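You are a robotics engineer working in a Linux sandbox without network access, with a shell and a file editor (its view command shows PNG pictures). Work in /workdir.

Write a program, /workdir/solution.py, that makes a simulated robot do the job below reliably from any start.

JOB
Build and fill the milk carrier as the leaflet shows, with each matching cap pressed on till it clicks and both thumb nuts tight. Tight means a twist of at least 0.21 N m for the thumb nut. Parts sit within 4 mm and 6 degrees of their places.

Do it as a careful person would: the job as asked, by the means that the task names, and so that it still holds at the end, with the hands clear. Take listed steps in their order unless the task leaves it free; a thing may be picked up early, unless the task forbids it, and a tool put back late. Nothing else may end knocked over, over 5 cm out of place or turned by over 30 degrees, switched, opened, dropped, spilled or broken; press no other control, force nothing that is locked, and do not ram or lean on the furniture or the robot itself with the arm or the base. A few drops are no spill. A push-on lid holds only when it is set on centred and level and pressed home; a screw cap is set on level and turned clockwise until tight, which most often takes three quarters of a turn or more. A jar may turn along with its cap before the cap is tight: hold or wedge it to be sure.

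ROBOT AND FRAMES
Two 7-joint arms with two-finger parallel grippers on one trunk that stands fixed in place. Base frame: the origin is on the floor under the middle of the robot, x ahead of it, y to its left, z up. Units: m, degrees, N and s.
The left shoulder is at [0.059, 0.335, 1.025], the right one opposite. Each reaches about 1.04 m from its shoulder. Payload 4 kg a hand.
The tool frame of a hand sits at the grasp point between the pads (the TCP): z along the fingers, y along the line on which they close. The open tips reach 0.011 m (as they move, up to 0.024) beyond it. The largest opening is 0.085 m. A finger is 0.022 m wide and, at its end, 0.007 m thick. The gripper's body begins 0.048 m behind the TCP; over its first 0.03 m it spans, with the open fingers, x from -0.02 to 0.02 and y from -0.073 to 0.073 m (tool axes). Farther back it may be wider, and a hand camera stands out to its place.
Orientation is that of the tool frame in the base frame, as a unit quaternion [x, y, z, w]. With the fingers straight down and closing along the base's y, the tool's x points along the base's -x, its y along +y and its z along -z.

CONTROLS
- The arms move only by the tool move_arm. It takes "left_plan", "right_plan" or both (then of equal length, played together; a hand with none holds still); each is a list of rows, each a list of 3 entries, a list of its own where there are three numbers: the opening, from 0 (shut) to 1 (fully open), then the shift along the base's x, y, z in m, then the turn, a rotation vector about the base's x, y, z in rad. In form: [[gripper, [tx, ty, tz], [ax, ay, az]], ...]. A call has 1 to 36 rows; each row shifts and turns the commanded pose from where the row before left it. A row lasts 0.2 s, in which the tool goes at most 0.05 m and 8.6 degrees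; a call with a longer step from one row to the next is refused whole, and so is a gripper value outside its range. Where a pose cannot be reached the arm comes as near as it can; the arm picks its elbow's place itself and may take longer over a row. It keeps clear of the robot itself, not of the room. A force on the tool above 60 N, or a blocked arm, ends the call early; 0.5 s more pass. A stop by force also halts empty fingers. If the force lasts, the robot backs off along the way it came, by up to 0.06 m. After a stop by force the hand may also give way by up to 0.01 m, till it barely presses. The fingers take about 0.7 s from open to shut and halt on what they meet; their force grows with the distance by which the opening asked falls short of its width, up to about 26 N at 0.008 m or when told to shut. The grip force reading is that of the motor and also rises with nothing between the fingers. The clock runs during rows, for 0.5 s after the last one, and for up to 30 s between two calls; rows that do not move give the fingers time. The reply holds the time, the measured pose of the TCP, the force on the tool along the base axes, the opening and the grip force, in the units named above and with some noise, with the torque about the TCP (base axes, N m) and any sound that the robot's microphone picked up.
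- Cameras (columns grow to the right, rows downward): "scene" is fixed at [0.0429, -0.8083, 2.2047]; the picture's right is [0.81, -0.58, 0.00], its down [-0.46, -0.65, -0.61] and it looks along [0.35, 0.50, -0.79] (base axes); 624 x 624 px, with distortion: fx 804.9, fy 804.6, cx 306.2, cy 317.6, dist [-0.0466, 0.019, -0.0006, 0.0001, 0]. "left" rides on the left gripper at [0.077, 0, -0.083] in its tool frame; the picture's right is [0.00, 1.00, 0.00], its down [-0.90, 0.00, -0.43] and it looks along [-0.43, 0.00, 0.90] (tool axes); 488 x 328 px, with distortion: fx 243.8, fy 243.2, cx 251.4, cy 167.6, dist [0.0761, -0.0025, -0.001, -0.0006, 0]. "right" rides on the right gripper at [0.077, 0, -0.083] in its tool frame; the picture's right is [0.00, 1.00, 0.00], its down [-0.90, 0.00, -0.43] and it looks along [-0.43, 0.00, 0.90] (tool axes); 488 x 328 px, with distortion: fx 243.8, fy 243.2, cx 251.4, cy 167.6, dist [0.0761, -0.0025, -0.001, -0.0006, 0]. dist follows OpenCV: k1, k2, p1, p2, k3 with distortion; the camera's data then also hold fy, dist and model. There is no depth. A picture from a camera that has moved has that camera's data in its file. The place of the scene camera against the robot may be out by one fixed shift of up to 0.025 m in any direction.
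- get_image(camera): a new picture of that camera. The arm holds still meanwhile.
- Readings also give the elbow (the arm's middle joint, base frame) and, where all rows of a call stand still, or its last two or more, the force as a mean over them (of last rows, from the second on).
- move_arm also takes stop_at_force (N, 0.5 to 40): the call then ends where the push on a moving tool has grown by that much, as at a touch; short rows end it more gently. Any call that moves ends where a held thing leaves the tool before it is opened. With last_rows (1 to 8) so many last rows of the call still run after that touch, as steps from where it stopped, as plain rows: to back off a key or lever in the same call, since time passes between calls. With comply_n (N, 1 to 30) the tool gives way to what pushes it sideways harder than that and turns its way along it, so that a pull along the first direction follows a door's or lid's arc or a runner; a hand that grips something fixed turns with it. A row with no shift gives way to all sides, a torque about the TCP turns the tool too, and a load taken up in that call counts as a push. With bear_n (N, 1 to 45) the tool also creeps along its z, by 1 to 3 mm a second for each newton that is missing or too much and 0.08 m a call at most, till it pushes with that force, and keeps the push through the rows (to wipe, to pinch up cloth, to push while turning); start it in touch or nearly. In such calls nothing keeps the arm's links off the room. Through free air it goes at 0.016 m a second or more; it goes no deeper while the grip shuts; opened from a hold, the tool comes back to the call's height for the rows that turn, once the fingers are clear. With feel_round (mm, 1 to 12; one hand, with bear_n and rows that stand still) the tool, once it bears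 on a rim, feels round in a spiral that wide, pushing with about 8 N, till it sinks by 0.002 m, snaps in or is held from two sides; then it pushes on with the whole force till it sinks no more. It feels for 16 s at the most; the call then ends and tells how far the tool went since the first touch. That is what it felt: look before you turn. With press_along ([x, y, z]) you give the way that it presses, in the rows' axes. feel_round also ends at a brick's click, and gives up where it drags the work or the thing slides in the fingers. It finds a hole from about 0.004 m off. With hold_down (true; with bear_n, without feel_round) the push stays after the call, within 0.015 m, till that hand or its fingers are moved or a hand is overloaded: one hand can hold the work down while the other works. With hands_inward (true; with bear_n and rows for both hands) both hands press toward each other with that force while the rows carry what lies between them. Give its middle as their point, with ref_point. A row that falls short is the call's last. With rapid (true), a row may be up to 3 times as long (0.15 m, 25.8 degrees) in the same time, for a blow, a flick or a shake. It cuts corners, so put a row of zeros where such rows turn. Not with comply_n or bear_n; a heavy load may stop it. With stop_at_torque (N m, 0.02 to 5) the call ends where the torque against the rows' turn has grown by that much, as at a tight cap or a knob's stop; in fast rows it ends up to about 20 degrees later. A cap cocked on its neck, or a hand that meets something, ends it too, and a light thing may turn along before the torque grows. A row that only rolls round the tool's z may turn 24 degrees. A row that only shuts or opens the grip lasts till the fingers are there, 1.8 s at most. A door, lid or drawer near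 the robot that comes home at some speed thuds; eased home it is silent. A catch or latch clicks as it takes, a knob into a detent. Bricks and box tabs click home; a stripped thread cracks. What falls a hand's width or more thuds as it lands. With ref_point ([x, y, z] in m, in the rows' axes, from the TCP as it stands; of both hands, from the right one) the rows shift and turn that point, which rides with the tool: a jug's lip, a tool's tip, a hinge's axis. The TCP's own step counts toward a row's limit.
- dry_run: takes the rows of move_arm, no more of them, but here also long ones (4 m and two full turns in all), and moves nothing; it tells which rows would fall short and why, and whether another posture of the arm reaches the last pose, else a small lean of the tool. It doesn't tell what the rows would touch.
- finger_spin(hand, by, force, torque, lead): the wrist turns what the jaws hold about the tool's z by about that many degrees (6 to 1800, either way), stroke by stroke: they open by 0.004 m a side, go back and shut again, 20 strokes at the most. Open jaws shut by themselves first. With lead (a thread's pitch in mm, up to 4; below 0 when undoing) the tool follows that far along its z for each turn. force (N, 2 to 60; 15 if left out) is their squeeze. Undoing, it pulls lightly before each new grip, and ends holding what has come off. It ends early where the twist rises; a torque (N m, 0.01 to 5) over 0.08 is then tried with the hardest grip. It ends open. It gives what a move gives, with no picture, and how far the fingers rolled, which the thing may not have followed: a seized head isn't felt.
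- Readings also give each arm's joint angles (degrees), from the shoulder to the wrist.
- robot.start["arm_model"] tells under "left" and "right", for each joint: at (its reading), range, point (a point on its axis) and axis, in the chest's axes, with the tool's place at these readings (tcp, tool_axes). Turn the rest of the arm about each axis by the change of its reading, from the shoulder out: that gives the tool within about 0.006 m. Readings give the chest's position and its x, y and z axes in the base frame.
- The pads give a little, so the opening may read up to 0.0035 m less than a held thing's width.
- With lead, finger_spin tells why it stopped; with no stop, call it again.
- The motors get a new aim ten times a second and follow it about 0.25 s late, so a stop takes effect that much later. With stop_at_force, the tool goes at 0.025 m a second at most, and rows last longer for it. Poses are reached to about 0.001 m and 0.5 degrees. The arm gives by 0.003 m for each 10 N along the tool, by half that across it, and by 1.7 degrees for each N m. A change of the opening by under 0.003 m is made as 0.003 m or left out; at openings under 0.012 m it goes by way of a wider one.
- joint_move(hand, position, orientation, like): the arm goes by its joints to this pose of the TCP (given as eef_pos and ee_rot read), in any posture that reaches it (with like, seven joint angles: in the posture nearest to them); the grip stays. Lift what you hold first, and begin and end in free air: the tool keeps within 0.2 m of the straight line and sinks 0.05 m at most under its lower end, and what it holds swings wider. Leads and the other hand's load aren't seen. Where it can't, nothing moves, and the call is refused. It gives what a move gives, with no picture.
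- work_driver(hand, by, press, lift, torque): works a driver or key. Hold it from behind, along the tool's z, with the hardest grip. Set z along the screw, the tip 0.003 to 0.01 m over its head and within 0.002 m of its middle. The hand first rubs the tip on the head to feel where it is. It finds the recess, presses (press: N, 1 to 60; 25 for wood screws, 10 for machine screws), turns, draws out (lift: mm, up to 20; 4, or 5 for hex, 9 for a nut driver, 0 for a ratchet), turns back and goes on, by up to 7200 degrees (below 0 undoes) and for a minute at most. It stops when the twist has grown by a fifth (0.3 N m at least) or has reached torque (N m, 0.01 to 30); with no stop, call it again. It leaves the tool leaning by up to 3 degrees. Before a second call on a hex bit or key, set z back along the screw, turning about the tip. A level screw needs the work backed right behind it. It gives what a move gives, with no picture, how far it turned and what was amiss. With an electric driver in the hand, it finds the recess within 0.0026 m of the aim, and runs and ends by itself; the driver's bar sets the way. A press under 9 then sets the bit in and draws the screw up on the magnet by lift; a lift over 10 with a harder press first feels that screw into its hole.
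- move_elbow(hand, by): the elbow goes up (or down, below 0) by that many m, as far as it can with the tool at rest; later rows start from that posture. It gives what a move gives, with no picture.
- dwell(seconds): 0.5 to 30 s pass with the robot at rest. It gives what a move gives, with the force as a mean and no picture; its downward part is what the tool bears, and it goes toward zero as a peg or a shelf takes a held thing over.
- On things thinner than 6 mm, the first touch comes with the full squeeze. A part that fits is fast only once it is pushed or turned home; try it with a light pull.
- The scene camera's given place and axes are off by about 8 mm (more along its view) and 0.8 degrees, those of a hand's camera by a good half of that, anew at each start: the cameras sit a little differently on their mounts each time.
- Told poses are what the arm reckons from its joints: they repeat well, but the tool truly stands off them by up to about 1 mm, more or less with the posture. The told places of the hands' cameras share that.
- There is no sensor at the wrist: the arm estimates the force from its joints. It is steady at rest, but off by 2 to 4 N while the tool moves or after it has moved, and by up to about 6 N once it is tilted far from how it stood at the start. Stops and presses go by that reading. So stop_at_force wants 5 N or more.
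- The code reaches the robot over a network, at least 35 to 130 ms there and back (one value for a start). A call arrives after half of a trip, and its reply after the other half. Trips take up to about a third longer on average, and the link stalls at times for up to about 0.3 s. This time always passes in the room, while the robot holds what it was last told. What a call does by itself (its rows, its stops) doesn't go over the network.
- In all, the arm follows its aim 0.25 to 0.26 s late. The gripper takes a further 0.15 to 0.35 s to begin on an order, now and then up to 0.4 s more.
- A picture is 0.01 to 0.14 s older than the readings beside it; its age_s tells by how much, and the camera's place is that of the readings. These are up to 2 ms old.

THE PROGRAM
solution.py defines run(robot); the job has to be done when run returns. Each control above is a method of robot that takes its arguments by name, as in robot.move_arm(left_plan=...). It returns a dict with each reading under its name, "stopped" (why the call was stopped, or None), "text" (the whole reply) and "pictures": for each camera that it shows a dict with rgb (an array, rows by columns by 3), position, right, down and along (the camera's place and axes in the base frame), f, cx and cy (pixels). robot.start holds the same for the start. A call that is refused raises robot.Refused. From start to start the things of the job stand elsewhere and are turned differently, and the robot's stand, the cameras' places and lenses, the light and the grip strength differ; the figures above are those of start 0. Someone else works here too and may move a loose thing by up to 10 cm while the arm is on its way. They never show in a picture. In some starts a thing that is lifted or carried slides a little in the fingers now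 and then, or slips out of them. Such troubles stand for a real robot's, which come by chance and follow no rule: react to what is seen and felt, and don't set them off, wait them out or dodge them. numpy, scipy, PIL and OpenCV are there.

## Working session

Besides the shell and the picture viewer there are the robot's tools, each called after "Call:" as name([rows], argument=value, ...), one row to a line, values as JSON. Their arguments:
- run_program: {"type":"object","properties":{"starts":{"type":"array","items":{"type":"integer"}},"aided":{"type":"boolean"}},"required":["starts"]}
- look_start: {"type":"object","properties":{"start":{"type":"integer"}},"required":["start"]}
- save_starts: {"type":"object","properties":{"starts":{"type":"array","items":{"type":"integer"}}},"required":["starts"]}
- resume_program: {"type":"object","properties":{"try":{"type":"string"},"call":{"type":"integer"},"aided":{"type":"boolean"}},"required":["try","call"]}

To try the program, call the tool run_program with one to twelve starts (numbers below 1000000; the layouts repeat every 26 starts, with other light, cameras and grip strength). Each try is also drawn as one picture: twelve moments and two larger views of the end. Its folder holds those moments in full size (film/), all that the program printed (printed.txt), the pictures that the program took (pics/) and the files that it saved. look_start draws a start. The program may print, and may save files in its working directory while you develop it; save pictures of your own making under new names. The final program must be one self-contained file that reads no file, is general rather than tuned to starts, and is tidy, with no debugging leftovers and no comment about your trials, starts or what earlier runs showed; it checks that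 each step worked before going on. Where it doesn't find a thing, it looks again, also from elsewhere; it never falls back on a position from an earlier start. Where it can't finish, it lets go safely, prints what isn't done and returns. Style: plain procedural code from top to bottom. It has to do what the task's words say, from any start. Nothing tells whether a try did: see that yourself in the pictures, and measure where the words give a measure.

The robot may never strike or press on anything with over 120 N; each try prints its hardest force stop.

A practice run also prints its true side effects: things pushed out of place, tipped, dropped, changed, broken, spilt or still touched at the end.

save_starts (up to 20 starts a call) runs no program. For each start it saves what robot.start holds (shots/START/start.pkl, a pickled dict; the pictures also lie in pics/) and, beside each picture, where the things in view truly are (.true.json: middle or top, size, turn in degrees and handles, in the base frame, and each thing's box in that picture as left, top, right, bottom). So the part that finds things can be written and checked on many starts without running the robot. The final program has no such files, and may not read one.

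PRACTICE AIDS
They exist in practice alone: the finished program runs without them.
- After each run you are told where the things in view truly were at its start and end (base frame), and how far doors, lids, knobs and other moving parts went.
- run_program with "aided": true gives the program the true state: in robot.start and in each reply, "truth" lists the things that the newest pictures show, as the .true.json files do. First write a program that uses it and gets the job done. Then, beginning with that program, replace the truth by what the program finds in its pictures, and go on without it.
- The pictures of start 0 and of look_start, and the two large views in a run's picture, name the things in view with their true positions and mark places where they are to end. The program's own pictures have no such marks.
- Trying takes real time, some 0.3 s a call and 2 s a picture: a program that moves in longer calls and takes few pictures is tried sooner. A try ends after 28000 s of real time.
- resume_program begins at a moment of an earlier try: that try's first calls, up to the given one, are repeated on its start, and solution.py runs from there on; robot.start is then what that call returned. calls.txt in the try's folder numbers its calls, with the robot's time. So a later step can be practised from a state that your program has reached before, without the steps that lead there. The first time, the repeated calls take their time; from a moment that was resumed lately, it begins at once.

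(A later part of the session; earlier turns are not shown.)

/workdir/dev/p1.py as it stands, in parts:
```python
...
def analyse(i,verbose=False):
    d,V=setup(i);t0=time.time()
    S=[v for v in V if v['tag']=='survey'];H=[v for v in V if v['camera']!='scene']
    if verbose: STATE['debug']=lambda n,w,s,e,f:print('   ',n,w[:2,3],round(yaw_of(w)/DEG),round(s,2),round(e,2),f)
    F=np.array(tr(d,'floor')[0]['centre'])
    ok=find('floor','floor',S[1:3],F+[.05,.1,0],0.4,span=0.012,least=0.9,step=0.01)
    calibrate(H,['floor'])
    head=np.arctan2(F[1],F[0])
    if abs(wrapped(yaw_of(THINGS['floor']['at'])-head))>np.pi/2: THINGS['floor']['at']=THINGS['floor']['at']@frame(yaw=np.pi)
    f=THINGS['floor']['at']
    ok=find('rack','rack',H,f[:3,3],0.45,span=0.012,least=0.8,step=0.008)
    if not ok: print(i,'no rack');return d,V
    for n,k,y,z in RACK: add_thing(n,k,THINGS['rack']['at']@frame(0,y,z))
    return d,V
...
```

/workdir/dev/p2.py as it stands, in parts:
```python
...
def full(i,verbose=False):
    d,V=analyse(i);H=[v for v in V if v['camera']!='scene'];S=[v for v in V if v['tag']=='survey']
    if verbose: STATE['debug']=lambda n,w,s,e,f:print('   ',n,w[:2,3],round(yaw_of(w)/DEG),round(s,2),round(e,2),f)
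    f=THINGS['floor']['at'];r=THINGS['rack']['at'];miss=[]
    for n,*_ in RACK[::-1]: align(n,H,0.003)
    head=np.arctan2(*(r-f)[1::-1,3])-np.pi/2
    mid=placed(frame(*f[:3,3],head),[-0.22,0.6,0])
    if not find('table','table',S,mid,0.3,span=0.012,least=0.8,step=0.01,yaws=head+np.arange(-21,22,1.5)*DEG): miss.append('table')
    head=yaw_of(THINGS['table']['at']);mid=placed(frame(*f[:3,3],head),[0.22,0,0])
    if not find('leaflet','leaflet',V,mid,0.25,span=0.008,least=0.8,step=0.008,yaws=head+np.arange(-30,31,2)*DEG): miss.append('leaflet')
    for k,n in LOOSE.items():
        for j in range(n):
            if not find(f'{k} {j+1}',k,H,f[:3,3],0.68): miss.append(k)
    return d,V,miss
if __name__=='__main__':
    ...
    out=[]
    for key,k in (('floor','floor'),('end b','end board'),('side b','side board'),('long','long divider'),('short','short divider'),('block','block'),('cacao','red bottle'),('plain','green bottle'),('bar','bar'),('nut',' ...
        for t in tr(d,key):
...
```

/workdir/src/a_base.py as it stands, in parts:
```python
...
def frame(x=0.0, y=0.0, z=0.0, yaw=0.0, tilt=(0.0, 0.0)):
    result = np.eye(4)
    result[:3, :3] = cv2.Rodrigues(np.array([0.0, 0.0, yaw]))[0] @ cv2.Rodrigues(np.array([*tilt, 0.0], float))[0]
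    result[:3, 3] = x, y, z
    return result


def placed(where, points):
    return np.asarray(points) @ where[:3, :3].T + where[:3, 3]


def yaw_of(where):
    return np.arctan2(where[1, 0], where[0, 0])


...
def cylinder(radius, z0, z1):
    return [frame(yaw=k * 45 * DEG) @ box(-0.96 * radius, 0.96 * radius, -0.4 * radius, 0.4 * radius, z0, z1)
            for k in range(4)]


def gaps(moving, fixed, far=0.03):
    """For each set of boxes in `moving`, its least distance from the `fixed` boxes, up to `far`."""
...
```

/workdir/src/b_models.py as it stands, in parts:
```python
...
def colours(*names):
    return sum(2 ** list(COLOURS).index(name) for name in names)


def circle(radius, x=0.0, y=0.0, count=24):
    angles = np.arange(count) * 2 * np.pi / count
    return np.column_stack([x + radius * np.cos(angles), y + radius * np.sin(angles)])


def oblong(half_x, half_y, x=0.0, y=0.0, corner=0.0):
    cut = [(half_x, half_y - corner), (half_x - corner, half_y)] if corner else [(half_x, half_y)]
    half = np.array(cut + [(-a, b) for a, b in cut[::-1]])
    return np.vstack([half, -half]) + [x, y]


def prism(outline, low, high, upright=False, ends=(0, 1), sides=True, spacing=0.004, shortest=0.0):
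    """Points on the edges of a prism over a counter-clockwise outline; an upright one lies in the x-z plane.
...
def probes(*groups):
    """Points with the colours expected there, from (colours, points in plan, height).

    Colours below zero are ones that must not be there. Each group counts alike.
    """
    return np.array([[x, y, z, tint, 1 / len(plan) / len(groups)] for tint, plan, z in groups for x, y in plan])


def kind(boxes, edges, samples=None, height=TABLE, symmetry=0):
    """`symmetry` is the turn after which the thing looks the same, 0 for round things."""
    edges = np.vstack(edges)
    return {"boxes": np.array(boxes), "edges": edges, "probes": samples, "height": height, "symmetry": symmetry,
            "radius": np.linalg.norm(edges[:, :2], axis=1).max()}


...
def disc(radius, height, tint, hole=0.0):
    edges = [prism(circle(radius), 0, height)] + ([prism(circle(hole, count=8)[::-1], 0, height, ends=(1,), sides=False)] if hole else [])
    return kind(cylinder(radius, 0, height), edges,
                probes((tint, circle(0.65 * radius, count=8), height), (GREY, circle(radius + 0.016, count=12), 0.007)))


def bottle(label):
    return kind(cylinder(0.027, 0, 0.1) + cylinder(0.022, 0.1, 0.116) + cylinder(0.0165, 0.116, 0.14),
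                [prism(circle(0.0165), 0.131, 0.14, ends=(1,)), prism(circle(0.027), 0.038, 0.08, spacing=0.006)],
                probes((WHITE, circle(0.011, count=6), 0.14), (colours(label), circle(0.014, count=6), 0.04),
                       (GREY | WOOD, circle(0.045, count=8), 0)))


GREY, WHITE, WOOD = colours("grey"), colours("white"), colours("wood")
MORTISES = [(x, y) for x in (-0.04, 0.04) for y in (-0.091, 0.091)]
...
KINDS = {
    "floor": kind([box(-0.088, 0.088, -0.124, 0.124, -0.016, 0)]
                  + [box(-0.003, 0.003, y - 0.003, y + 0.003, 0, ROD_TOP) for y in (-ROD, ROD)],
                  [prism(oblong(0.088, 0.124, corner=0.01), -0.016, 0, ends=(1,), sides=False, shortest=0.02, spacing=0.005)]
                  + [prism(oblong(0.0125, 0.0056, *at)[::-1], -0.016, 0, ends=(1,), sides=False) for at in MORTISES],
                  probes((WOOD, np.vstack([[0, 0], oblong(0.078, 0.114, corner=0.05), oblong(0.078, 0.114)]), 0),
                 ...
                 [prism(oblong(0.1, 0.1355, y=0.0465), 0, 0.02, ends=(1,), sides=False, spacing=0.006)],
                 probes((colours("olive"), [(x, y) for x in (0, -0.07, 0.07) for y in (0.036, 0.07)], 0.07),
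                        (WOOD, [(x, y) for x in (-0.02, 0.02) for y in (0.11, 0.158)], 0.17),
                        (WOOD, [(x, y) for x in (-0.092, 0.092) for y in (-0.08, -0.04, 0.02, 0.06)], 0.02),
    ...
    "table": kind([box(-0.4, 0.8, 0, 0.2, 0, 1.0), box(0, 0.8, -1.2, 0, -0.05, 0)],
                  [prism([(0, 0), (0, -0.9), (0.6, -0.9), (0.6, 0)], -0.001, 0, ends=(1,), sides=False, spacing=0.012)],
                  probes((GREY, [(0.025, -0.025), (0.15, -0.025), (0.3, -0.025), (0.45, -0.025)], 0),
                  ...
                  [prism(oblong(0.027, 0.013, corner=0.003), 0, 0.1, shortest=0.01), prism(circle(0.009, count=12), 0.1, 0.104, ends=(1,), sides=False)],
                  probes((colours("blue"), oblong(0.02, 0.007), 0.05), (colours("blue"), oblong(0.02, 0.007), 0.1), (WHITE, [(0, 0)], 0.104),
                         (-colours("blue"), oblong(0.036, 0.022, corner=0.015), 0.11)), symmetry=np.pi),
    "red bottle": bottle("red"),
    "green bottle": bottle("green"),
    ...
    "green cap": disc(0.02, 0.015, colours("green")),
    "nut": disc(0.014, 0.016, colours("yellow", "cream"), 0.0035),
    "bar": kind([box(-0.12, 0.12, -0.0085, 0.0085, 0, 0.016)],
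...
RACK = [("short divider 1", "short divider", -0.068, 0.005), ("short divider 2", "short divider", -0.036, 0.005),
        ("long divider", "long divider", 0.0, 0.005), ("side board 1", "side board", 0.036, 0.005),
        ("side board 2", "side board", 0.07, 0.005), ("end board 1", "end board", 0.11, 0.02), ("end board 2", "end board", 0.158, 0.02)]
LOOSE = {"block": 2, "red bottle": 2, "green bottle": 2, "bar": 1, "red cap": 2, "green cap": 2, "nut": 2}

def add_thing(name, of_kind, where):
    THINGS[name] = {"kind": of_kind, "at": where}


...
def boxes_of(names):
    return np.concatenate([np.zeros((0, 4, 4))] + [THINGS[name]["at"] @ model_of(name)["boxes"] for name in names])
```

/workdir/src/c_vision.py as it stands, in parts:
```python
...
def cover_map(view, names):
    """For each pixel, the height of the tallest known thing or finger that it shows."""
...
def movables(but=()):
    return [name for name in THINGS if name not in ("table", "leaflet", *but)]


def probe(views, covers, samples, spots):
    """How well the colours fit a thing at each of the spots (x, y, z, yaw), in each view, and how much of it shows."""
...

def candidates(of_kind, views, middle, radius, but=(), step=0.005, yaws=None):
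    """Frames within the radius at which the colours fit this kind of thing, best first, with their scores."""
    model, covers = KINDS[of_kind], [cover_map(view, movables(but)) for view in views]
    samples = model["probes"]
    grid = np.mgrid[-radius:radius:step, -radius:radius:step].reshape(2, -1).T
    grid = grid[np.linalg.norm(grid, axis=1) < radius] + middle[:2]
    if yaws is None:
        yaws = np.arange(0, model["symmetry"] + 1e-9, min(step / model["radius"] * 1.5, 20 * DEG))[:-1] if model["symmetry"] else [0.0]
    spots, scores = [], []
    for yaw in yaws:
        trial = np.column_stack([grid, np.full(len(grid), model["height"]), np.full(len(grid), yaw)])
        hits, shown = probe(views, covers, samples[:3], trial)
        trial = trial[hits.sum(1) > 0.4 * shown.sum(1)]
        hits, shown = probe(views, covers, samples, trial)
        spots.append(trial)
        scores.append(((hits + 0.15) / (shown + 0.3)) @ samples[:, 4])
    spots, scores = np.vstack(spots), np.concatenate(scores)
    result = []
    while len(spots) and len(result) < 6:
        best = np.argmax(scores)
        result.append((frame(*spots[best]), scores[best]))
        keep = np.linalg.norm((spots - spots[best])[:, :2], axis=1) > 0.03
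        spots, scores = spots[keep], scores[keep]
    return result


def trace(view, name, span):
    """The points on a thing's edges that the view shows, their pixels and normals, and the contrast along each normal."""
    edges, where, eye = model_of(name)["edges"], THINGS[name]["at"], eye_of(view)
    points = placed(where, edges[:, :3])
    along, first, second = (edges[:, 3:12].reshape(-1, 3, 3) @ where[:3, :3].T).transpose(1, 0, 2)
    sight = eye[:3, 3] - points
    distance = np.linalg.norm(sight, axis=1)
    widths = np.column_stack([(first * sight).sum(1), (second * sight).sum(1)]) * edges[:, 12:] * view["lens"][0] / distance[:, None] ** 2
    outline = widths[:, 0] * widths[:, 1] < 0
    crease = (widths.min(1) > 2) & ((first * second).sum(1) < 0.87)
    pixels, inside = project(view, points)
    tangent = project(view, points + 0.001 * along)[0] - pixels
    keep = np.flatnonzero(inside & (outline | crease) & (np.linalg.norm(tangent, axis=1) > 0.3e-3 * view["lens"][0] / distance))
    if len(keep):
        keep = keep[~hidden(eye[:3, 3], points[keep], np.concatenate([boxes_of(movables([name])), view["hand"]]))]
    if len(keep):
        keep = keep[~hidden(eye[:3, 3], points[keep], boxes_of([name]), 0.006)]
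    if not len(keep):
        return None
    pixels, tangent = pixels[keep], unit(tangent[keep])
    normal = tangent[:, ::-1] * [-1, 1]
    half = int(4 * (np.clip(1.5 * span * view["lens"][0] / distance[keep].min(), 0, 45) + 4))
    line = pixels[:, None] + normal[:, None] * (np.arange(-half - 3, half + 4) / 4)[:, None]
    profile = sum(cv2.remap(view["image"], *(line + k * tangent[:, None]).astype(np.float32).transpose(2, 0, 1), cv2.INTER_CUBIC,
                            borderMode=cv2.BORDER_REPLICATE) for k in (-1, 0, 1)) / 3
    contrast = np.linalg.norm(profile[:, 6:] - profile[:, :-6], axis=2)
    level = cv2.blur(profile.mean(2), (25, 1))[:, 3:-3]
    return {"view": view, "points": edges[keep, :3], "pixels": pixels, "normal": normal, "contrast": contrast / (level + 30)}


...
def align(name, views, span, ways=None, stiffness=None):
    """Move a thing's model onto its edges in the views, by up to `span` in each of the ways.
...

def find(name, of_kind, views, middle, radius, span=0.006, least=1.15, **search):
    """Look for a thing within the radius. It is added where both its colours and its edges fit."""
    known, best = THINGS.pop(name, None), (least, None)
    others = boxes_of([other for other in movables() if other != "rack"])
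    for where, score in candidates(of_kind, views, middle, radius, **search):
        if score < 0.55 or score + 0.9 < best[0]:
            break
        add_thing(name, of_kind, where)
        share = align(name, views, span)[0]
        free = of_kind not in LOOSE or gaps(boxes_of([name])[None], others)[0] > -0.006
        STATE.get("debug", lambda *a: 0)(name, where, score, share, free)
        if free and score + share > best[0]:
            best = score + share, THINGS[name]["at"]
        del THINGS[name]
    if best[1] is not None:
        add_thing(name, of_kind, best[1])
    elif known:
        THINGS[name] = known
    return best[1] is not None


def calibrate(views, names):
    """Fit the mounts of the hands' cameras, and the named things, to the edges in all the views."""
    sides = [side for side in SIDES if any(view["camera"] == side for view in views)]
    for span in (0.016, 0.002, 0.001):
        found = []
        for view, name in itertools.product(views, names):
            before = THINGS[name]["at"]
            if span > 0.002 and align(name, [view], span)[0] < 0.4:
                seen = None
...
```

View /tmp/m.png

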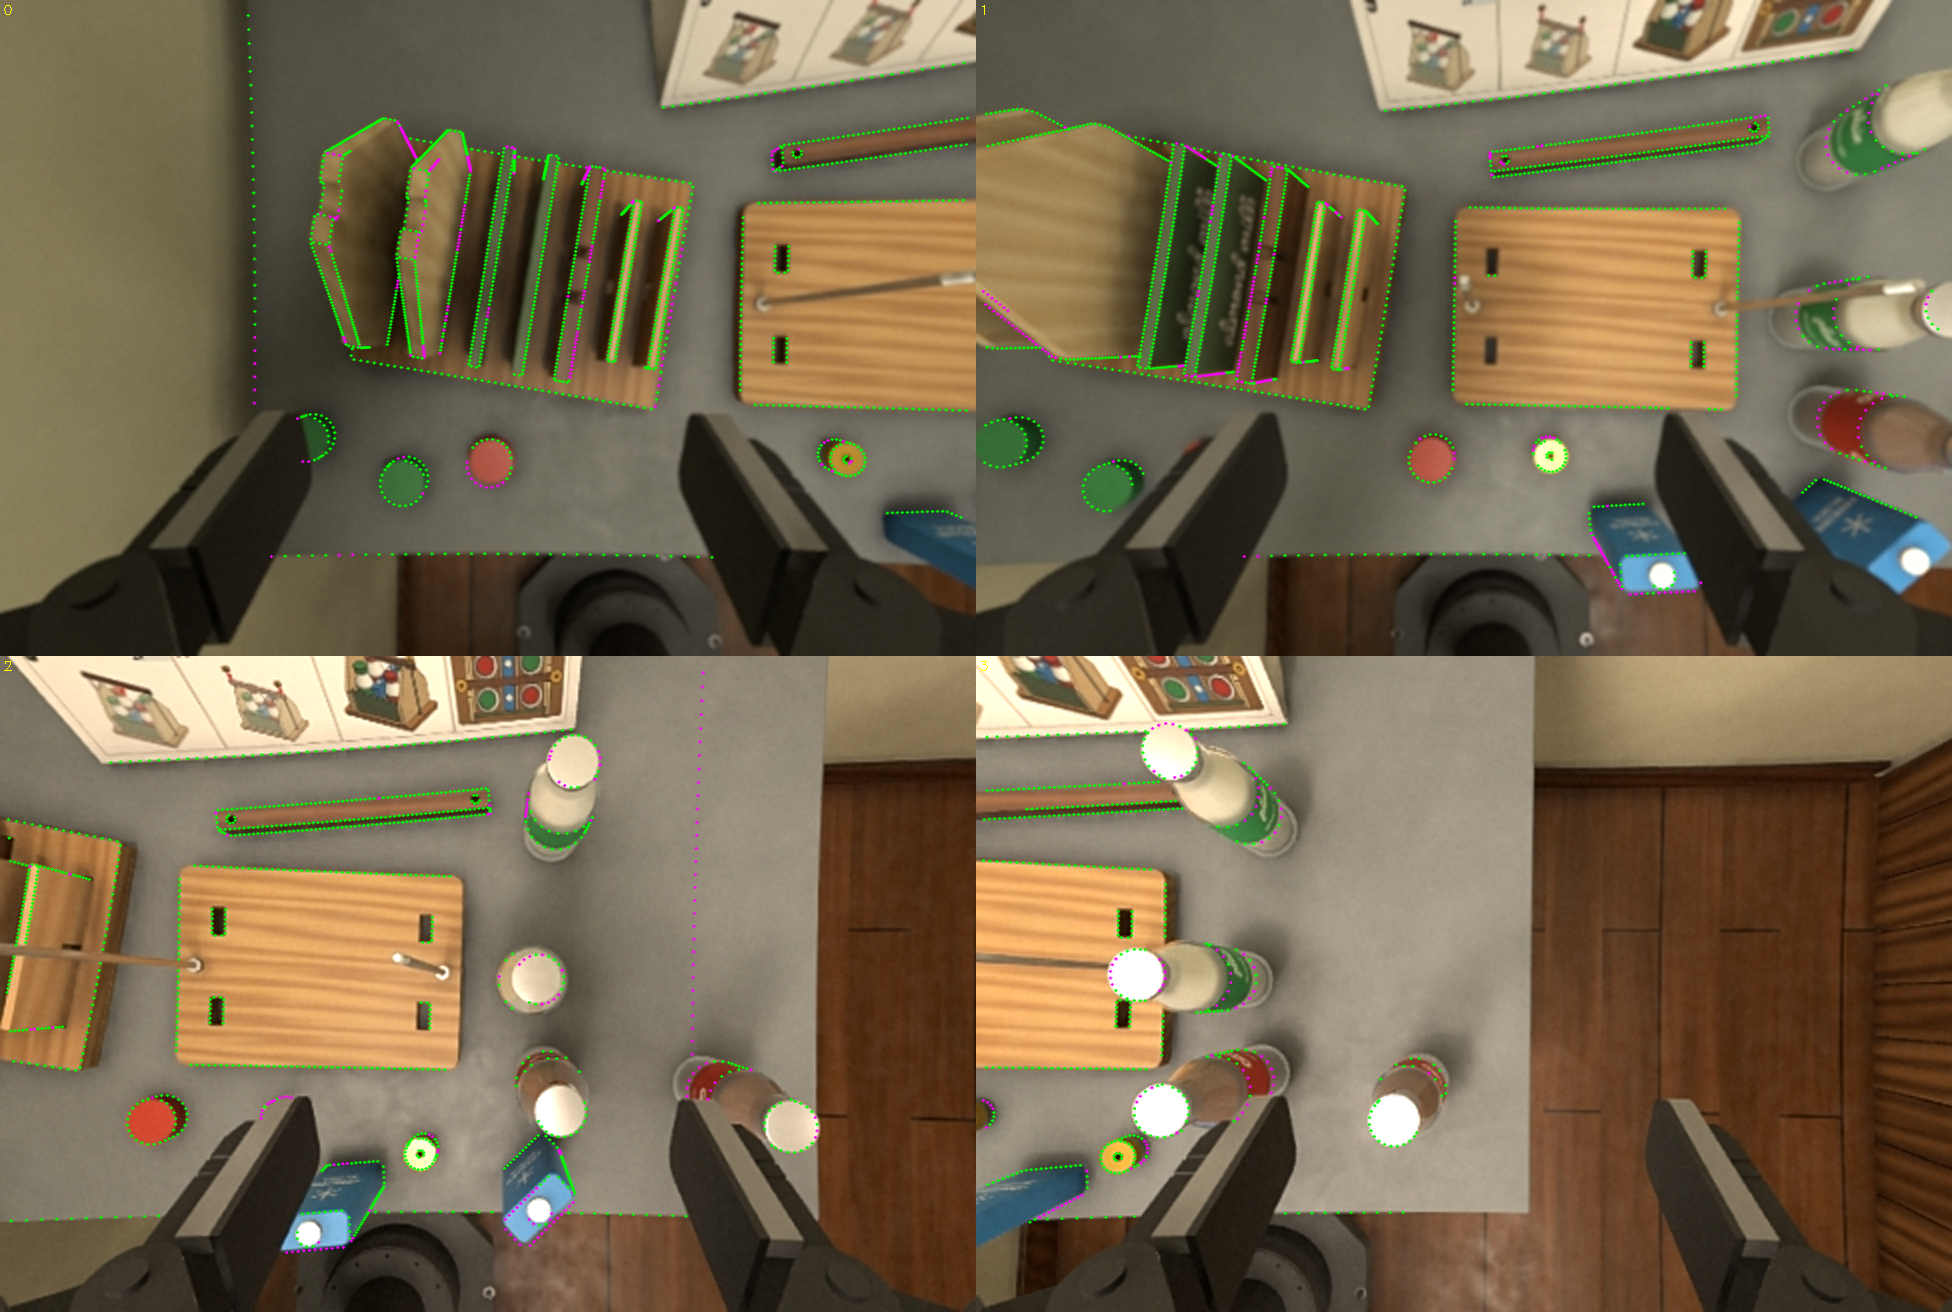

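```bash
cd /workdir; python - <<'E'
s=open('src/b_models.py').read()
a=s.index('def bottle(label)');b=s.index('GREY, WHITE, WOOD =')
s=s[:a]+s[b:]
s=s.replace('GREY, WHITE, WOOD = colours("grey"), colours("white"), colours("wood")','GREY, WHITE, WOOD, PAINT = colours("grey"), colours("white"), colours("wood"), colours("red", "green")')
a=s.index('    "red bottle": bottle');b=s.index('    "nut": disc')
s=s[:a]+'''    "bottle": kind(cylinder(0.027, 0, 0.1) + cylinder(0.022, 0.1, 0.116) + cylinder(0.0165, 0.116, 0.14),
                   [prism(circle(0.0165), 0.131, 0.14, ends=(1,)), prism(circle(0.027), 0.038, 0.08, spacing=0.006)],
                   probes((PAINT, np.vstack([[0, 0], circle(0.014, count=6)]), 0.035), (WHITE, circle(0.011, count=6), 0.14),
                          (GREY | WOOD, circle(0.045, count=8), 0))),
    "cap": disc(0.02, 0.015, PAINT),
'''+s[b:]
s=s.replace('LOOSE = {"block": 2, "red bottle": 2, "green bottle": 2, "bar": 1, "red cap": 2, "green cap": 2, "nut": 2}','LOOSE = {"block": 2, "bottle": 4, "bar": 1, "cap": 4, "nut": 2}')
s=s.replace('''probes((colours("olive"), [(x, y) for x in (0, -0.07, 0.07) for y in (0.036, 0.07)], 0.07),
                        (WOOD, [(x, y) for x in (-0.02, 0.02) for y in (0.11, 0.158)], 0.17),''','''probes((colours("wood", "brown"), [(0, 0)] + [(x, y) for x in (-0.02, 0.02) for y in (0.11, 0.158)], 0.06),
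                        (colours("olive"), [(x, y) for x in (0, -0.07, 0.07) for y in (0.036, 0.07)], 0.07),''')
s=s.replace('probes((colours("blue"), oblong(0.02, 0.007), 0.05),','probes((colours("blue"), np.vstack([[0, 0], oblong(0.02, 0.007)]), 0.04),')
s=s.replace('''[prism([(0, 0), (0, -0.9), (0.6, -0.9), (0.6, 0)], -0.001, 0, ends=(1,), sides=False, spacing=0.012)]''','''[prism([(0, 0), (0, -1.5), (1.5, 0)], -0.001, 0, ends=(1,), sides=False, spacing=0.012)]''')
s=s.replace('''Colours below zero are ones that must not be there. Each group counts alike.''','''Colours below zero are ones that must not be there. Each group counts alike. The first point is the key one.''')
open('src/b_models.py','w').write(s)
s=open('src/c_vision.py').read()
a=s.index('def candidates(');b=s.index('def trace(')
s=s[:a]+'''def candidates(of_kind, views, middle, radius, step=0.005, yaws=None):
    """Frames within the radius at which the colours fit this kind of thing, best first, with their scores."""
    model, covers = KINDS[of_kind], [cover_map(view, movables()) for view in views]
    samples = model["probes"]
    if yaws is None:
        yaws = np.arange(0, model["symmetry"] or 0.1, min(1.5 * step / model["radius"], 20 * DEG))
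    grid = np.mgrid[-radius:radius:step, -radius:radius:step].reshape(2, -1).T
    grid = grid[np.linalg.norm(grid, axis=1) < radius] + middle[:2]
    grid = np.column_stack([grid, np.full(len(grid), model["height"]), np.full(len(grid), yaws[len(yaws) // 2])])
    hits, shown = probe(views, covers, samples[:1], grid)
    grid = grid[(hits[:, 0] > 0.15 * shown[:, 0]) | (of_kind == "table")]
    spots, scores = [], []
    for yaw in yaws:
        spots.append(np.column_stack([grid[:, :3], np.full(len(grid), yaw)]))
        hits, shown = probe(views, covers, samples, spots[-1])
        scores.append(((hits + 0.1) / (shown + 0.2)) @ samples[:, 4])
    spots, scores = np.vstack(spots), np.concatenate(scores)
    while len(spots) and scores.max() > 0.55:
        best = np.argmax(scores)
        yield frame(*spots[best]), scores[best]
        keep = np.linalg.norm((spots - spots[best])[:, :2], axis=1) > 0.025
        spots, scores = spots[keep], scores[keep]


'''+s[b:]
a=s.index('def find(');b=s.index('def calibrate(')
s=s[:a]+'''def search(of_kind, count, views, middle, radius, span=0.006, least=1.15, **grid):
    """The frames of up to `count` new things of a kind within the radius, whose colours and edges both fit."""
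    tried = []
    for where, score in itertools.islice(candidates(of_kind, views, middle, radius, **grid), 2 * count + 4):
        add_thing("trial", of_kind, where)
        share = align("trial", views, span)[0]
        tried.append((score + share, THINGS.pop("trial")["at"]))
        STATE.get("debug", lambda *a: 0)(of_kind, where, score, share, 0)
    taken, found = boxes_of(movables() if of_kind in LOOSE else []), []
    for merit, where in sorted(tried, key=lambda trial: -trial[0]):
        boxes = where @ KINDS[of_kind]["boxes"]
        if merit > least and len(found) < count and gaps(boxes[None], taken)[0] > -0.006:
            found.append(where)
            taken = np.concatenate([taken, boxes])
    return found


def paint_of(name, views):
    """Whether a bottle's label or a cap is red or green; None if the views don't show it."""
    spot = np.array([[*THINGS[name]["at"][:3, 3], 0]])
    ring, height = (circle(0.022, count=12), 0.05) if THINGS[name]["kind"] == "bottle" else (circle(0.012, count=12), 0.015)
    covers = [cover_map(view, movables([name])) for view in views]
    red, green = (probe(views, covers, probes((colours(paint), ring, height)), spot)[0].sum() for paint in ("red", "green"))
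    return "red" if red > 2 * green + 2 else "green" if green > 2 * red + 2 else None


'''+s[b:]
open('src/c_vision.py','w').write(s)
s=open('dev/p1.py').read()
s=s.replace("ok=find('floor','floor',S[1:3],F+[.05,.1,0],0.4,span=0.012,least=0.9,step=0.01)","add_thing('floor','floor',search('floor',1,S[1:3],F+[.05,.1,0],0.4,span=0.012,least=0.9,step=0.01)[0])")
s=s.replace("ok=find('rack','rack',H,f[:3,3],0.45,span=0.012,least=0.8,step=0.008)","ok=search('rack',1,H,f[:3,3],0.45,span=0.012,least=0.8,step=0.008)").replace("    for n,k,y,z in RACK","    add_thing('rack','rack',ok[0])\n    for n,k,y,z in RACK")
open('dev/p1.py','w').write(s)
s=open('dev/p2.py').read()
a=s.index("    if not find('table'");b=s.index("    return d,V,miss")
s=s[:a]+'''    add_thing('table','table',search('table',1,S,mid,0.3,span=0.012,least=0.8,step=0.012,yaws=head+np.arange(-21,22,1.5)*DEG)[0])
    head=yaw_of(THINGS['table']['at']);mid=placed(frame(*f[:3,3],head),[0.22,0,0])
    add_thing('leaflet','leaflet',search('leaflet',1,V,mid,0.25,span=0.008,least=0.8,step=0.008,yaws=head+np.arange(-30,31,2)*DEG)[0])
    for k,n in LOOSE.items():
        W=search(k,n,H,f[:3,3],0.68)
        for j,w in enumerate(W): add_thing(f'{k} {j+1}',k,w)
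        if len(W)<n: miss.append(k)
    for n,t in THINGS.items():
        if t['kind'] in('cap','bottle'): t['paint']=paint_of(n,H)
    for k in('cap','bottle'):
        if sorted(str(t['paint']) for t in THINGS.values() if t['kind']==k)!=['green']*2+['red']*2: miss.append('paint '+k)
'''+s[b:]
s=s.replace("('cacao','red bottle'),('plain','green bottle')","('bottle','bottle')")
open('dev/p2.py','w').write(s)
E
cd dev; export OMP_NUM_THREADS=1 OPENBLAS_NUM_THREADS=1; (python p2.py q 0 1 2 3 4 5 6 7 8 9 10 11 12 > /tmp/a.txt 2>&1 &  python p2.py q 13 14 15 16 17 18 19 20 21 22 23 24 25 >/tmp/b.txt 2>&1; wait); cat /tmp/a.txt /tmp/b.txt
```

```text
0 [] [0.7, 0.8, 1.1, 1.5, 0.9, 0.7, 0.2, 0.3, 0.8, 0.8, 1.3, 0.9, 1.4, 0.8, 0.7, 0.4] floor in table [ 0.213 -0.563] -0.2 24
1 [] [0.4, 0.6, 0.4, 0.8, 0.5, 0.6, 0.4, 0.9, 0.9, 0.8, 0.9, 0.9, 1.1, 1.9, 0.4, 0.6] floor in table [ 0.231 -0.542] -0.1 23
2 [] [0.6, 0.4, 0.4, 0.9, 0.7, 0.4, 0.7, 0.7, 0.7, 1.2, 3.1, 1.5, 0.3, 0.2, 0.7, 0.3] floor in table [ 0.225 -0.561] 0.0 23
3 ['bottle', 'paint cap', 'paint bottle'] [0.4, 0.2, 0.5, 0.9, 1.0, 0.7, 1.0, 0.7, 0.9, 1.2, 0.4, 1.1, 120.1, 228.4, 1.1, 0.3] floor in table [ 0.233 -0.588] 0.1 22
4 ['bottle', 'paint bottle'] [0.2, 0.6, 0.3, 0.2, 0.8, 0.6, 0.5, 0.5, 0.9, 0.3, 0.5, 208.3, 90.6, 0.8, 0.4, 0.3] floor in table [ 0.219 -0.581] -0.0 23
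5 [] [0.9, 0.9, 0.5, 0.8, 0.5, 0.6, 0.2, 0.6, 2.0, 0.4, 5.1, 1.2, 1.0, 1.0, 0.2, 0.5] floor in table [ 0.213 -0.544] -0.1 24
6 ['bottle', 'paint bottle'] [0.9, 1.1, 1.2, 0.5, 0.6, 1.5, 0.3, 0.4, 1.2, 1.3, 2.8, 106.4, 0.3, 179.9, 0.8, 1.1] floor in table [ 0.219 -0.561] -0.0 23
7 [] [0.6, 1.7, 1.3, 1.3, 0.9, 0.4, 0.5, 0.7, 0.2, 2.4, 1.2, 0.2, 0.7, 0.8, 0.5, 0.5] floor in table [ 0.225 -0.559] -0.2 22
8 ['bottle', 'paint bottle'] [0.7, 1.3, 1.5, 1.6, 0.8, 0.7, 0.8, 0.9, 1.4, 1.1, 0.3, 132.5, 0.6, 0.3, 0.8, 1.0] floor in table [ 0.219 -0.561] -45.0 23
9 ['bottle', 'paint bottle'] [0.6, 0.9, 0.8, 0.4, 0.2, 0.5, 0.1, 0.2, 0.8, 1.7, 0.6, 0.4, 3.7, 154.4, 0.9, 0.4] floor in table [ 0.205 -0.593] -0.0 24
10 ['bottle', 'paint bottle'] [0.3, 0.5, 0.7, 0.6, 1.3, 0.2, 0.5, 0.7, 0.2, 0.2, 93.6, 0.2, 1.3, 7.0, 0.0, 0.2] floor in table [ 0.219 -0.561] -0.1 22
11 [] [1.6, 1.4, 2.2, 1.9, 1.0, 1.7, 1.8, 1.3, 1.7, 0.8, 2.0, 1.9, 1.0, 2.0, 1.9, 1.8] floor in table [ 0.203 -0.38 ] -0.2 25
12 [] [0.9, 1.4, 0.9, 1.6, 0.8, 1.7, 0.9, 1.3, 1.4, 2.3, 1.3, 1.4, 0.9, 2.1, 1.4, 0.5] floor in table [ 0.219 -0.577] -45.1 25
13 ['paint bottle'] [0.3, 0.6, 0.6, 0.1, 0.8, 0.2, 0.8, 0.1, 0.6, 0.8, 0.6, 0.9, 0.4, 0.4, 0.8, 1.1] floor in table [ 0.226 -0.561] 0.0 22
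14 [] [1.4, 0.3, 0.3, 1.8, 0.9, 1.8, 1.5, 1.1, 1.5, 2.5, 0.4, 1.4, 1.8, 2.2, 1.5, 1.3] floor in table [ 0.21  -0.572] -0.1 25
15 [] [0.4, 0.3, 0.8, 0.6, 0.4, 0.3, 0.6, 0.5, 0.3, 0.9, 3.9, 1.6, 14.9, 0.7, 0.6, 0.5] floor in table [ 0.221 -0.562] 44.6 21
16 [] [0.7, 1.1, 0.9, 0.3, 1.4, 0.6, 0.5, 0.5, 0.5, 0.7, 0.9, 1.1, 5.3, 0.6, 1.2, 0.5] floor in table [ 0.219 -0.561] -0.0 23
17 [] [0.2, 0.4, 0.9, 0.7, 0.7, 0.6, 0.6, 0.8, 2.0, 0.3, 1.8, 0.6, 0.4, 1.3, 1.0, 0.9] floor in table [ 0.193 -0.565] 0.0 23
18 [] [1.0, 1.6, 1.1, 0.1, 0.3, 0.3, 0.3, 0.4, 0.9, 1.9, 0.0, 0.9, 1.1, 1.1, 0.3, 0.7] floor in table [ 0.184 -0.594] -0.0 25
19 [] [1.3, 0.5, 0.8, 1.0, 1.1, 0.8, 1.4, 1.0, 0.9, 1.1, 1.2, 0.4, 1.2, 12.2, 1.6, 1.1] floor in table [ 0.221 -0.576] -44.9 24
20 ['bottle', 'paint bottle'] [0.5, 1.3, 0.8, 0.7, 0.3, 0.2, 0.5, 0.1, 0.5, 1.0, 0.4, 3.1, 1.9, 98.6, 0.8, 0.7] floor in table [ 0.219 -0.561] 0.0 23
21 ['bottle', 'paint bottle'] [0.9, 1.2, 0.8, 0.9, 0.8, 1.1, 0.8, 0.5, 1.0, 1.1, 1.5, 0.5, 1.3, 89.7, 0.7, 1.2] floor in table [ 0.236 -0.582] 0.0 21
22 [] [0.4, 1.1, 1.2, 2.1, 2.3, 1.7, 1.2, 1.4, 1.0, 3.2, 2.0, 1.1, 1.1, 0.6, 1.2, 1.7] floor in table [ 0.21  -0.571] -45.1 25
23 ['bottle', 'paint bottle'] [0.6, 1.6, 0.3, 2.1, 1.3, 1.4, 0.9, 1.2, 0.4, 1.1, 0.4, 1.0, 0.0, 109.9, 0.9, 0.1] floor in table [ 0.234 -0.578] -44.9 23
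24 ['bottle', 'paint bottle'] [0.6, 0.6, 0.5, 0.4, 0.7, 0.6, 0.5, 0.7, 1.0, 0.8, 1.1, 109.0, 111.4, 1.1, 1.1, 1.2] floor in table [ 0.221 -0.58 ] 0.0 25
25 [] [0.7, 1.0, 0.7, 0.6, 0.2, 0.5, 0.6, 0.7, 1.4, 1.2, 0.6, 0.5, 0.3, 0.2, 0.8, 0.6] floor in table [ 0.217 -0.555] -45.0 25
```

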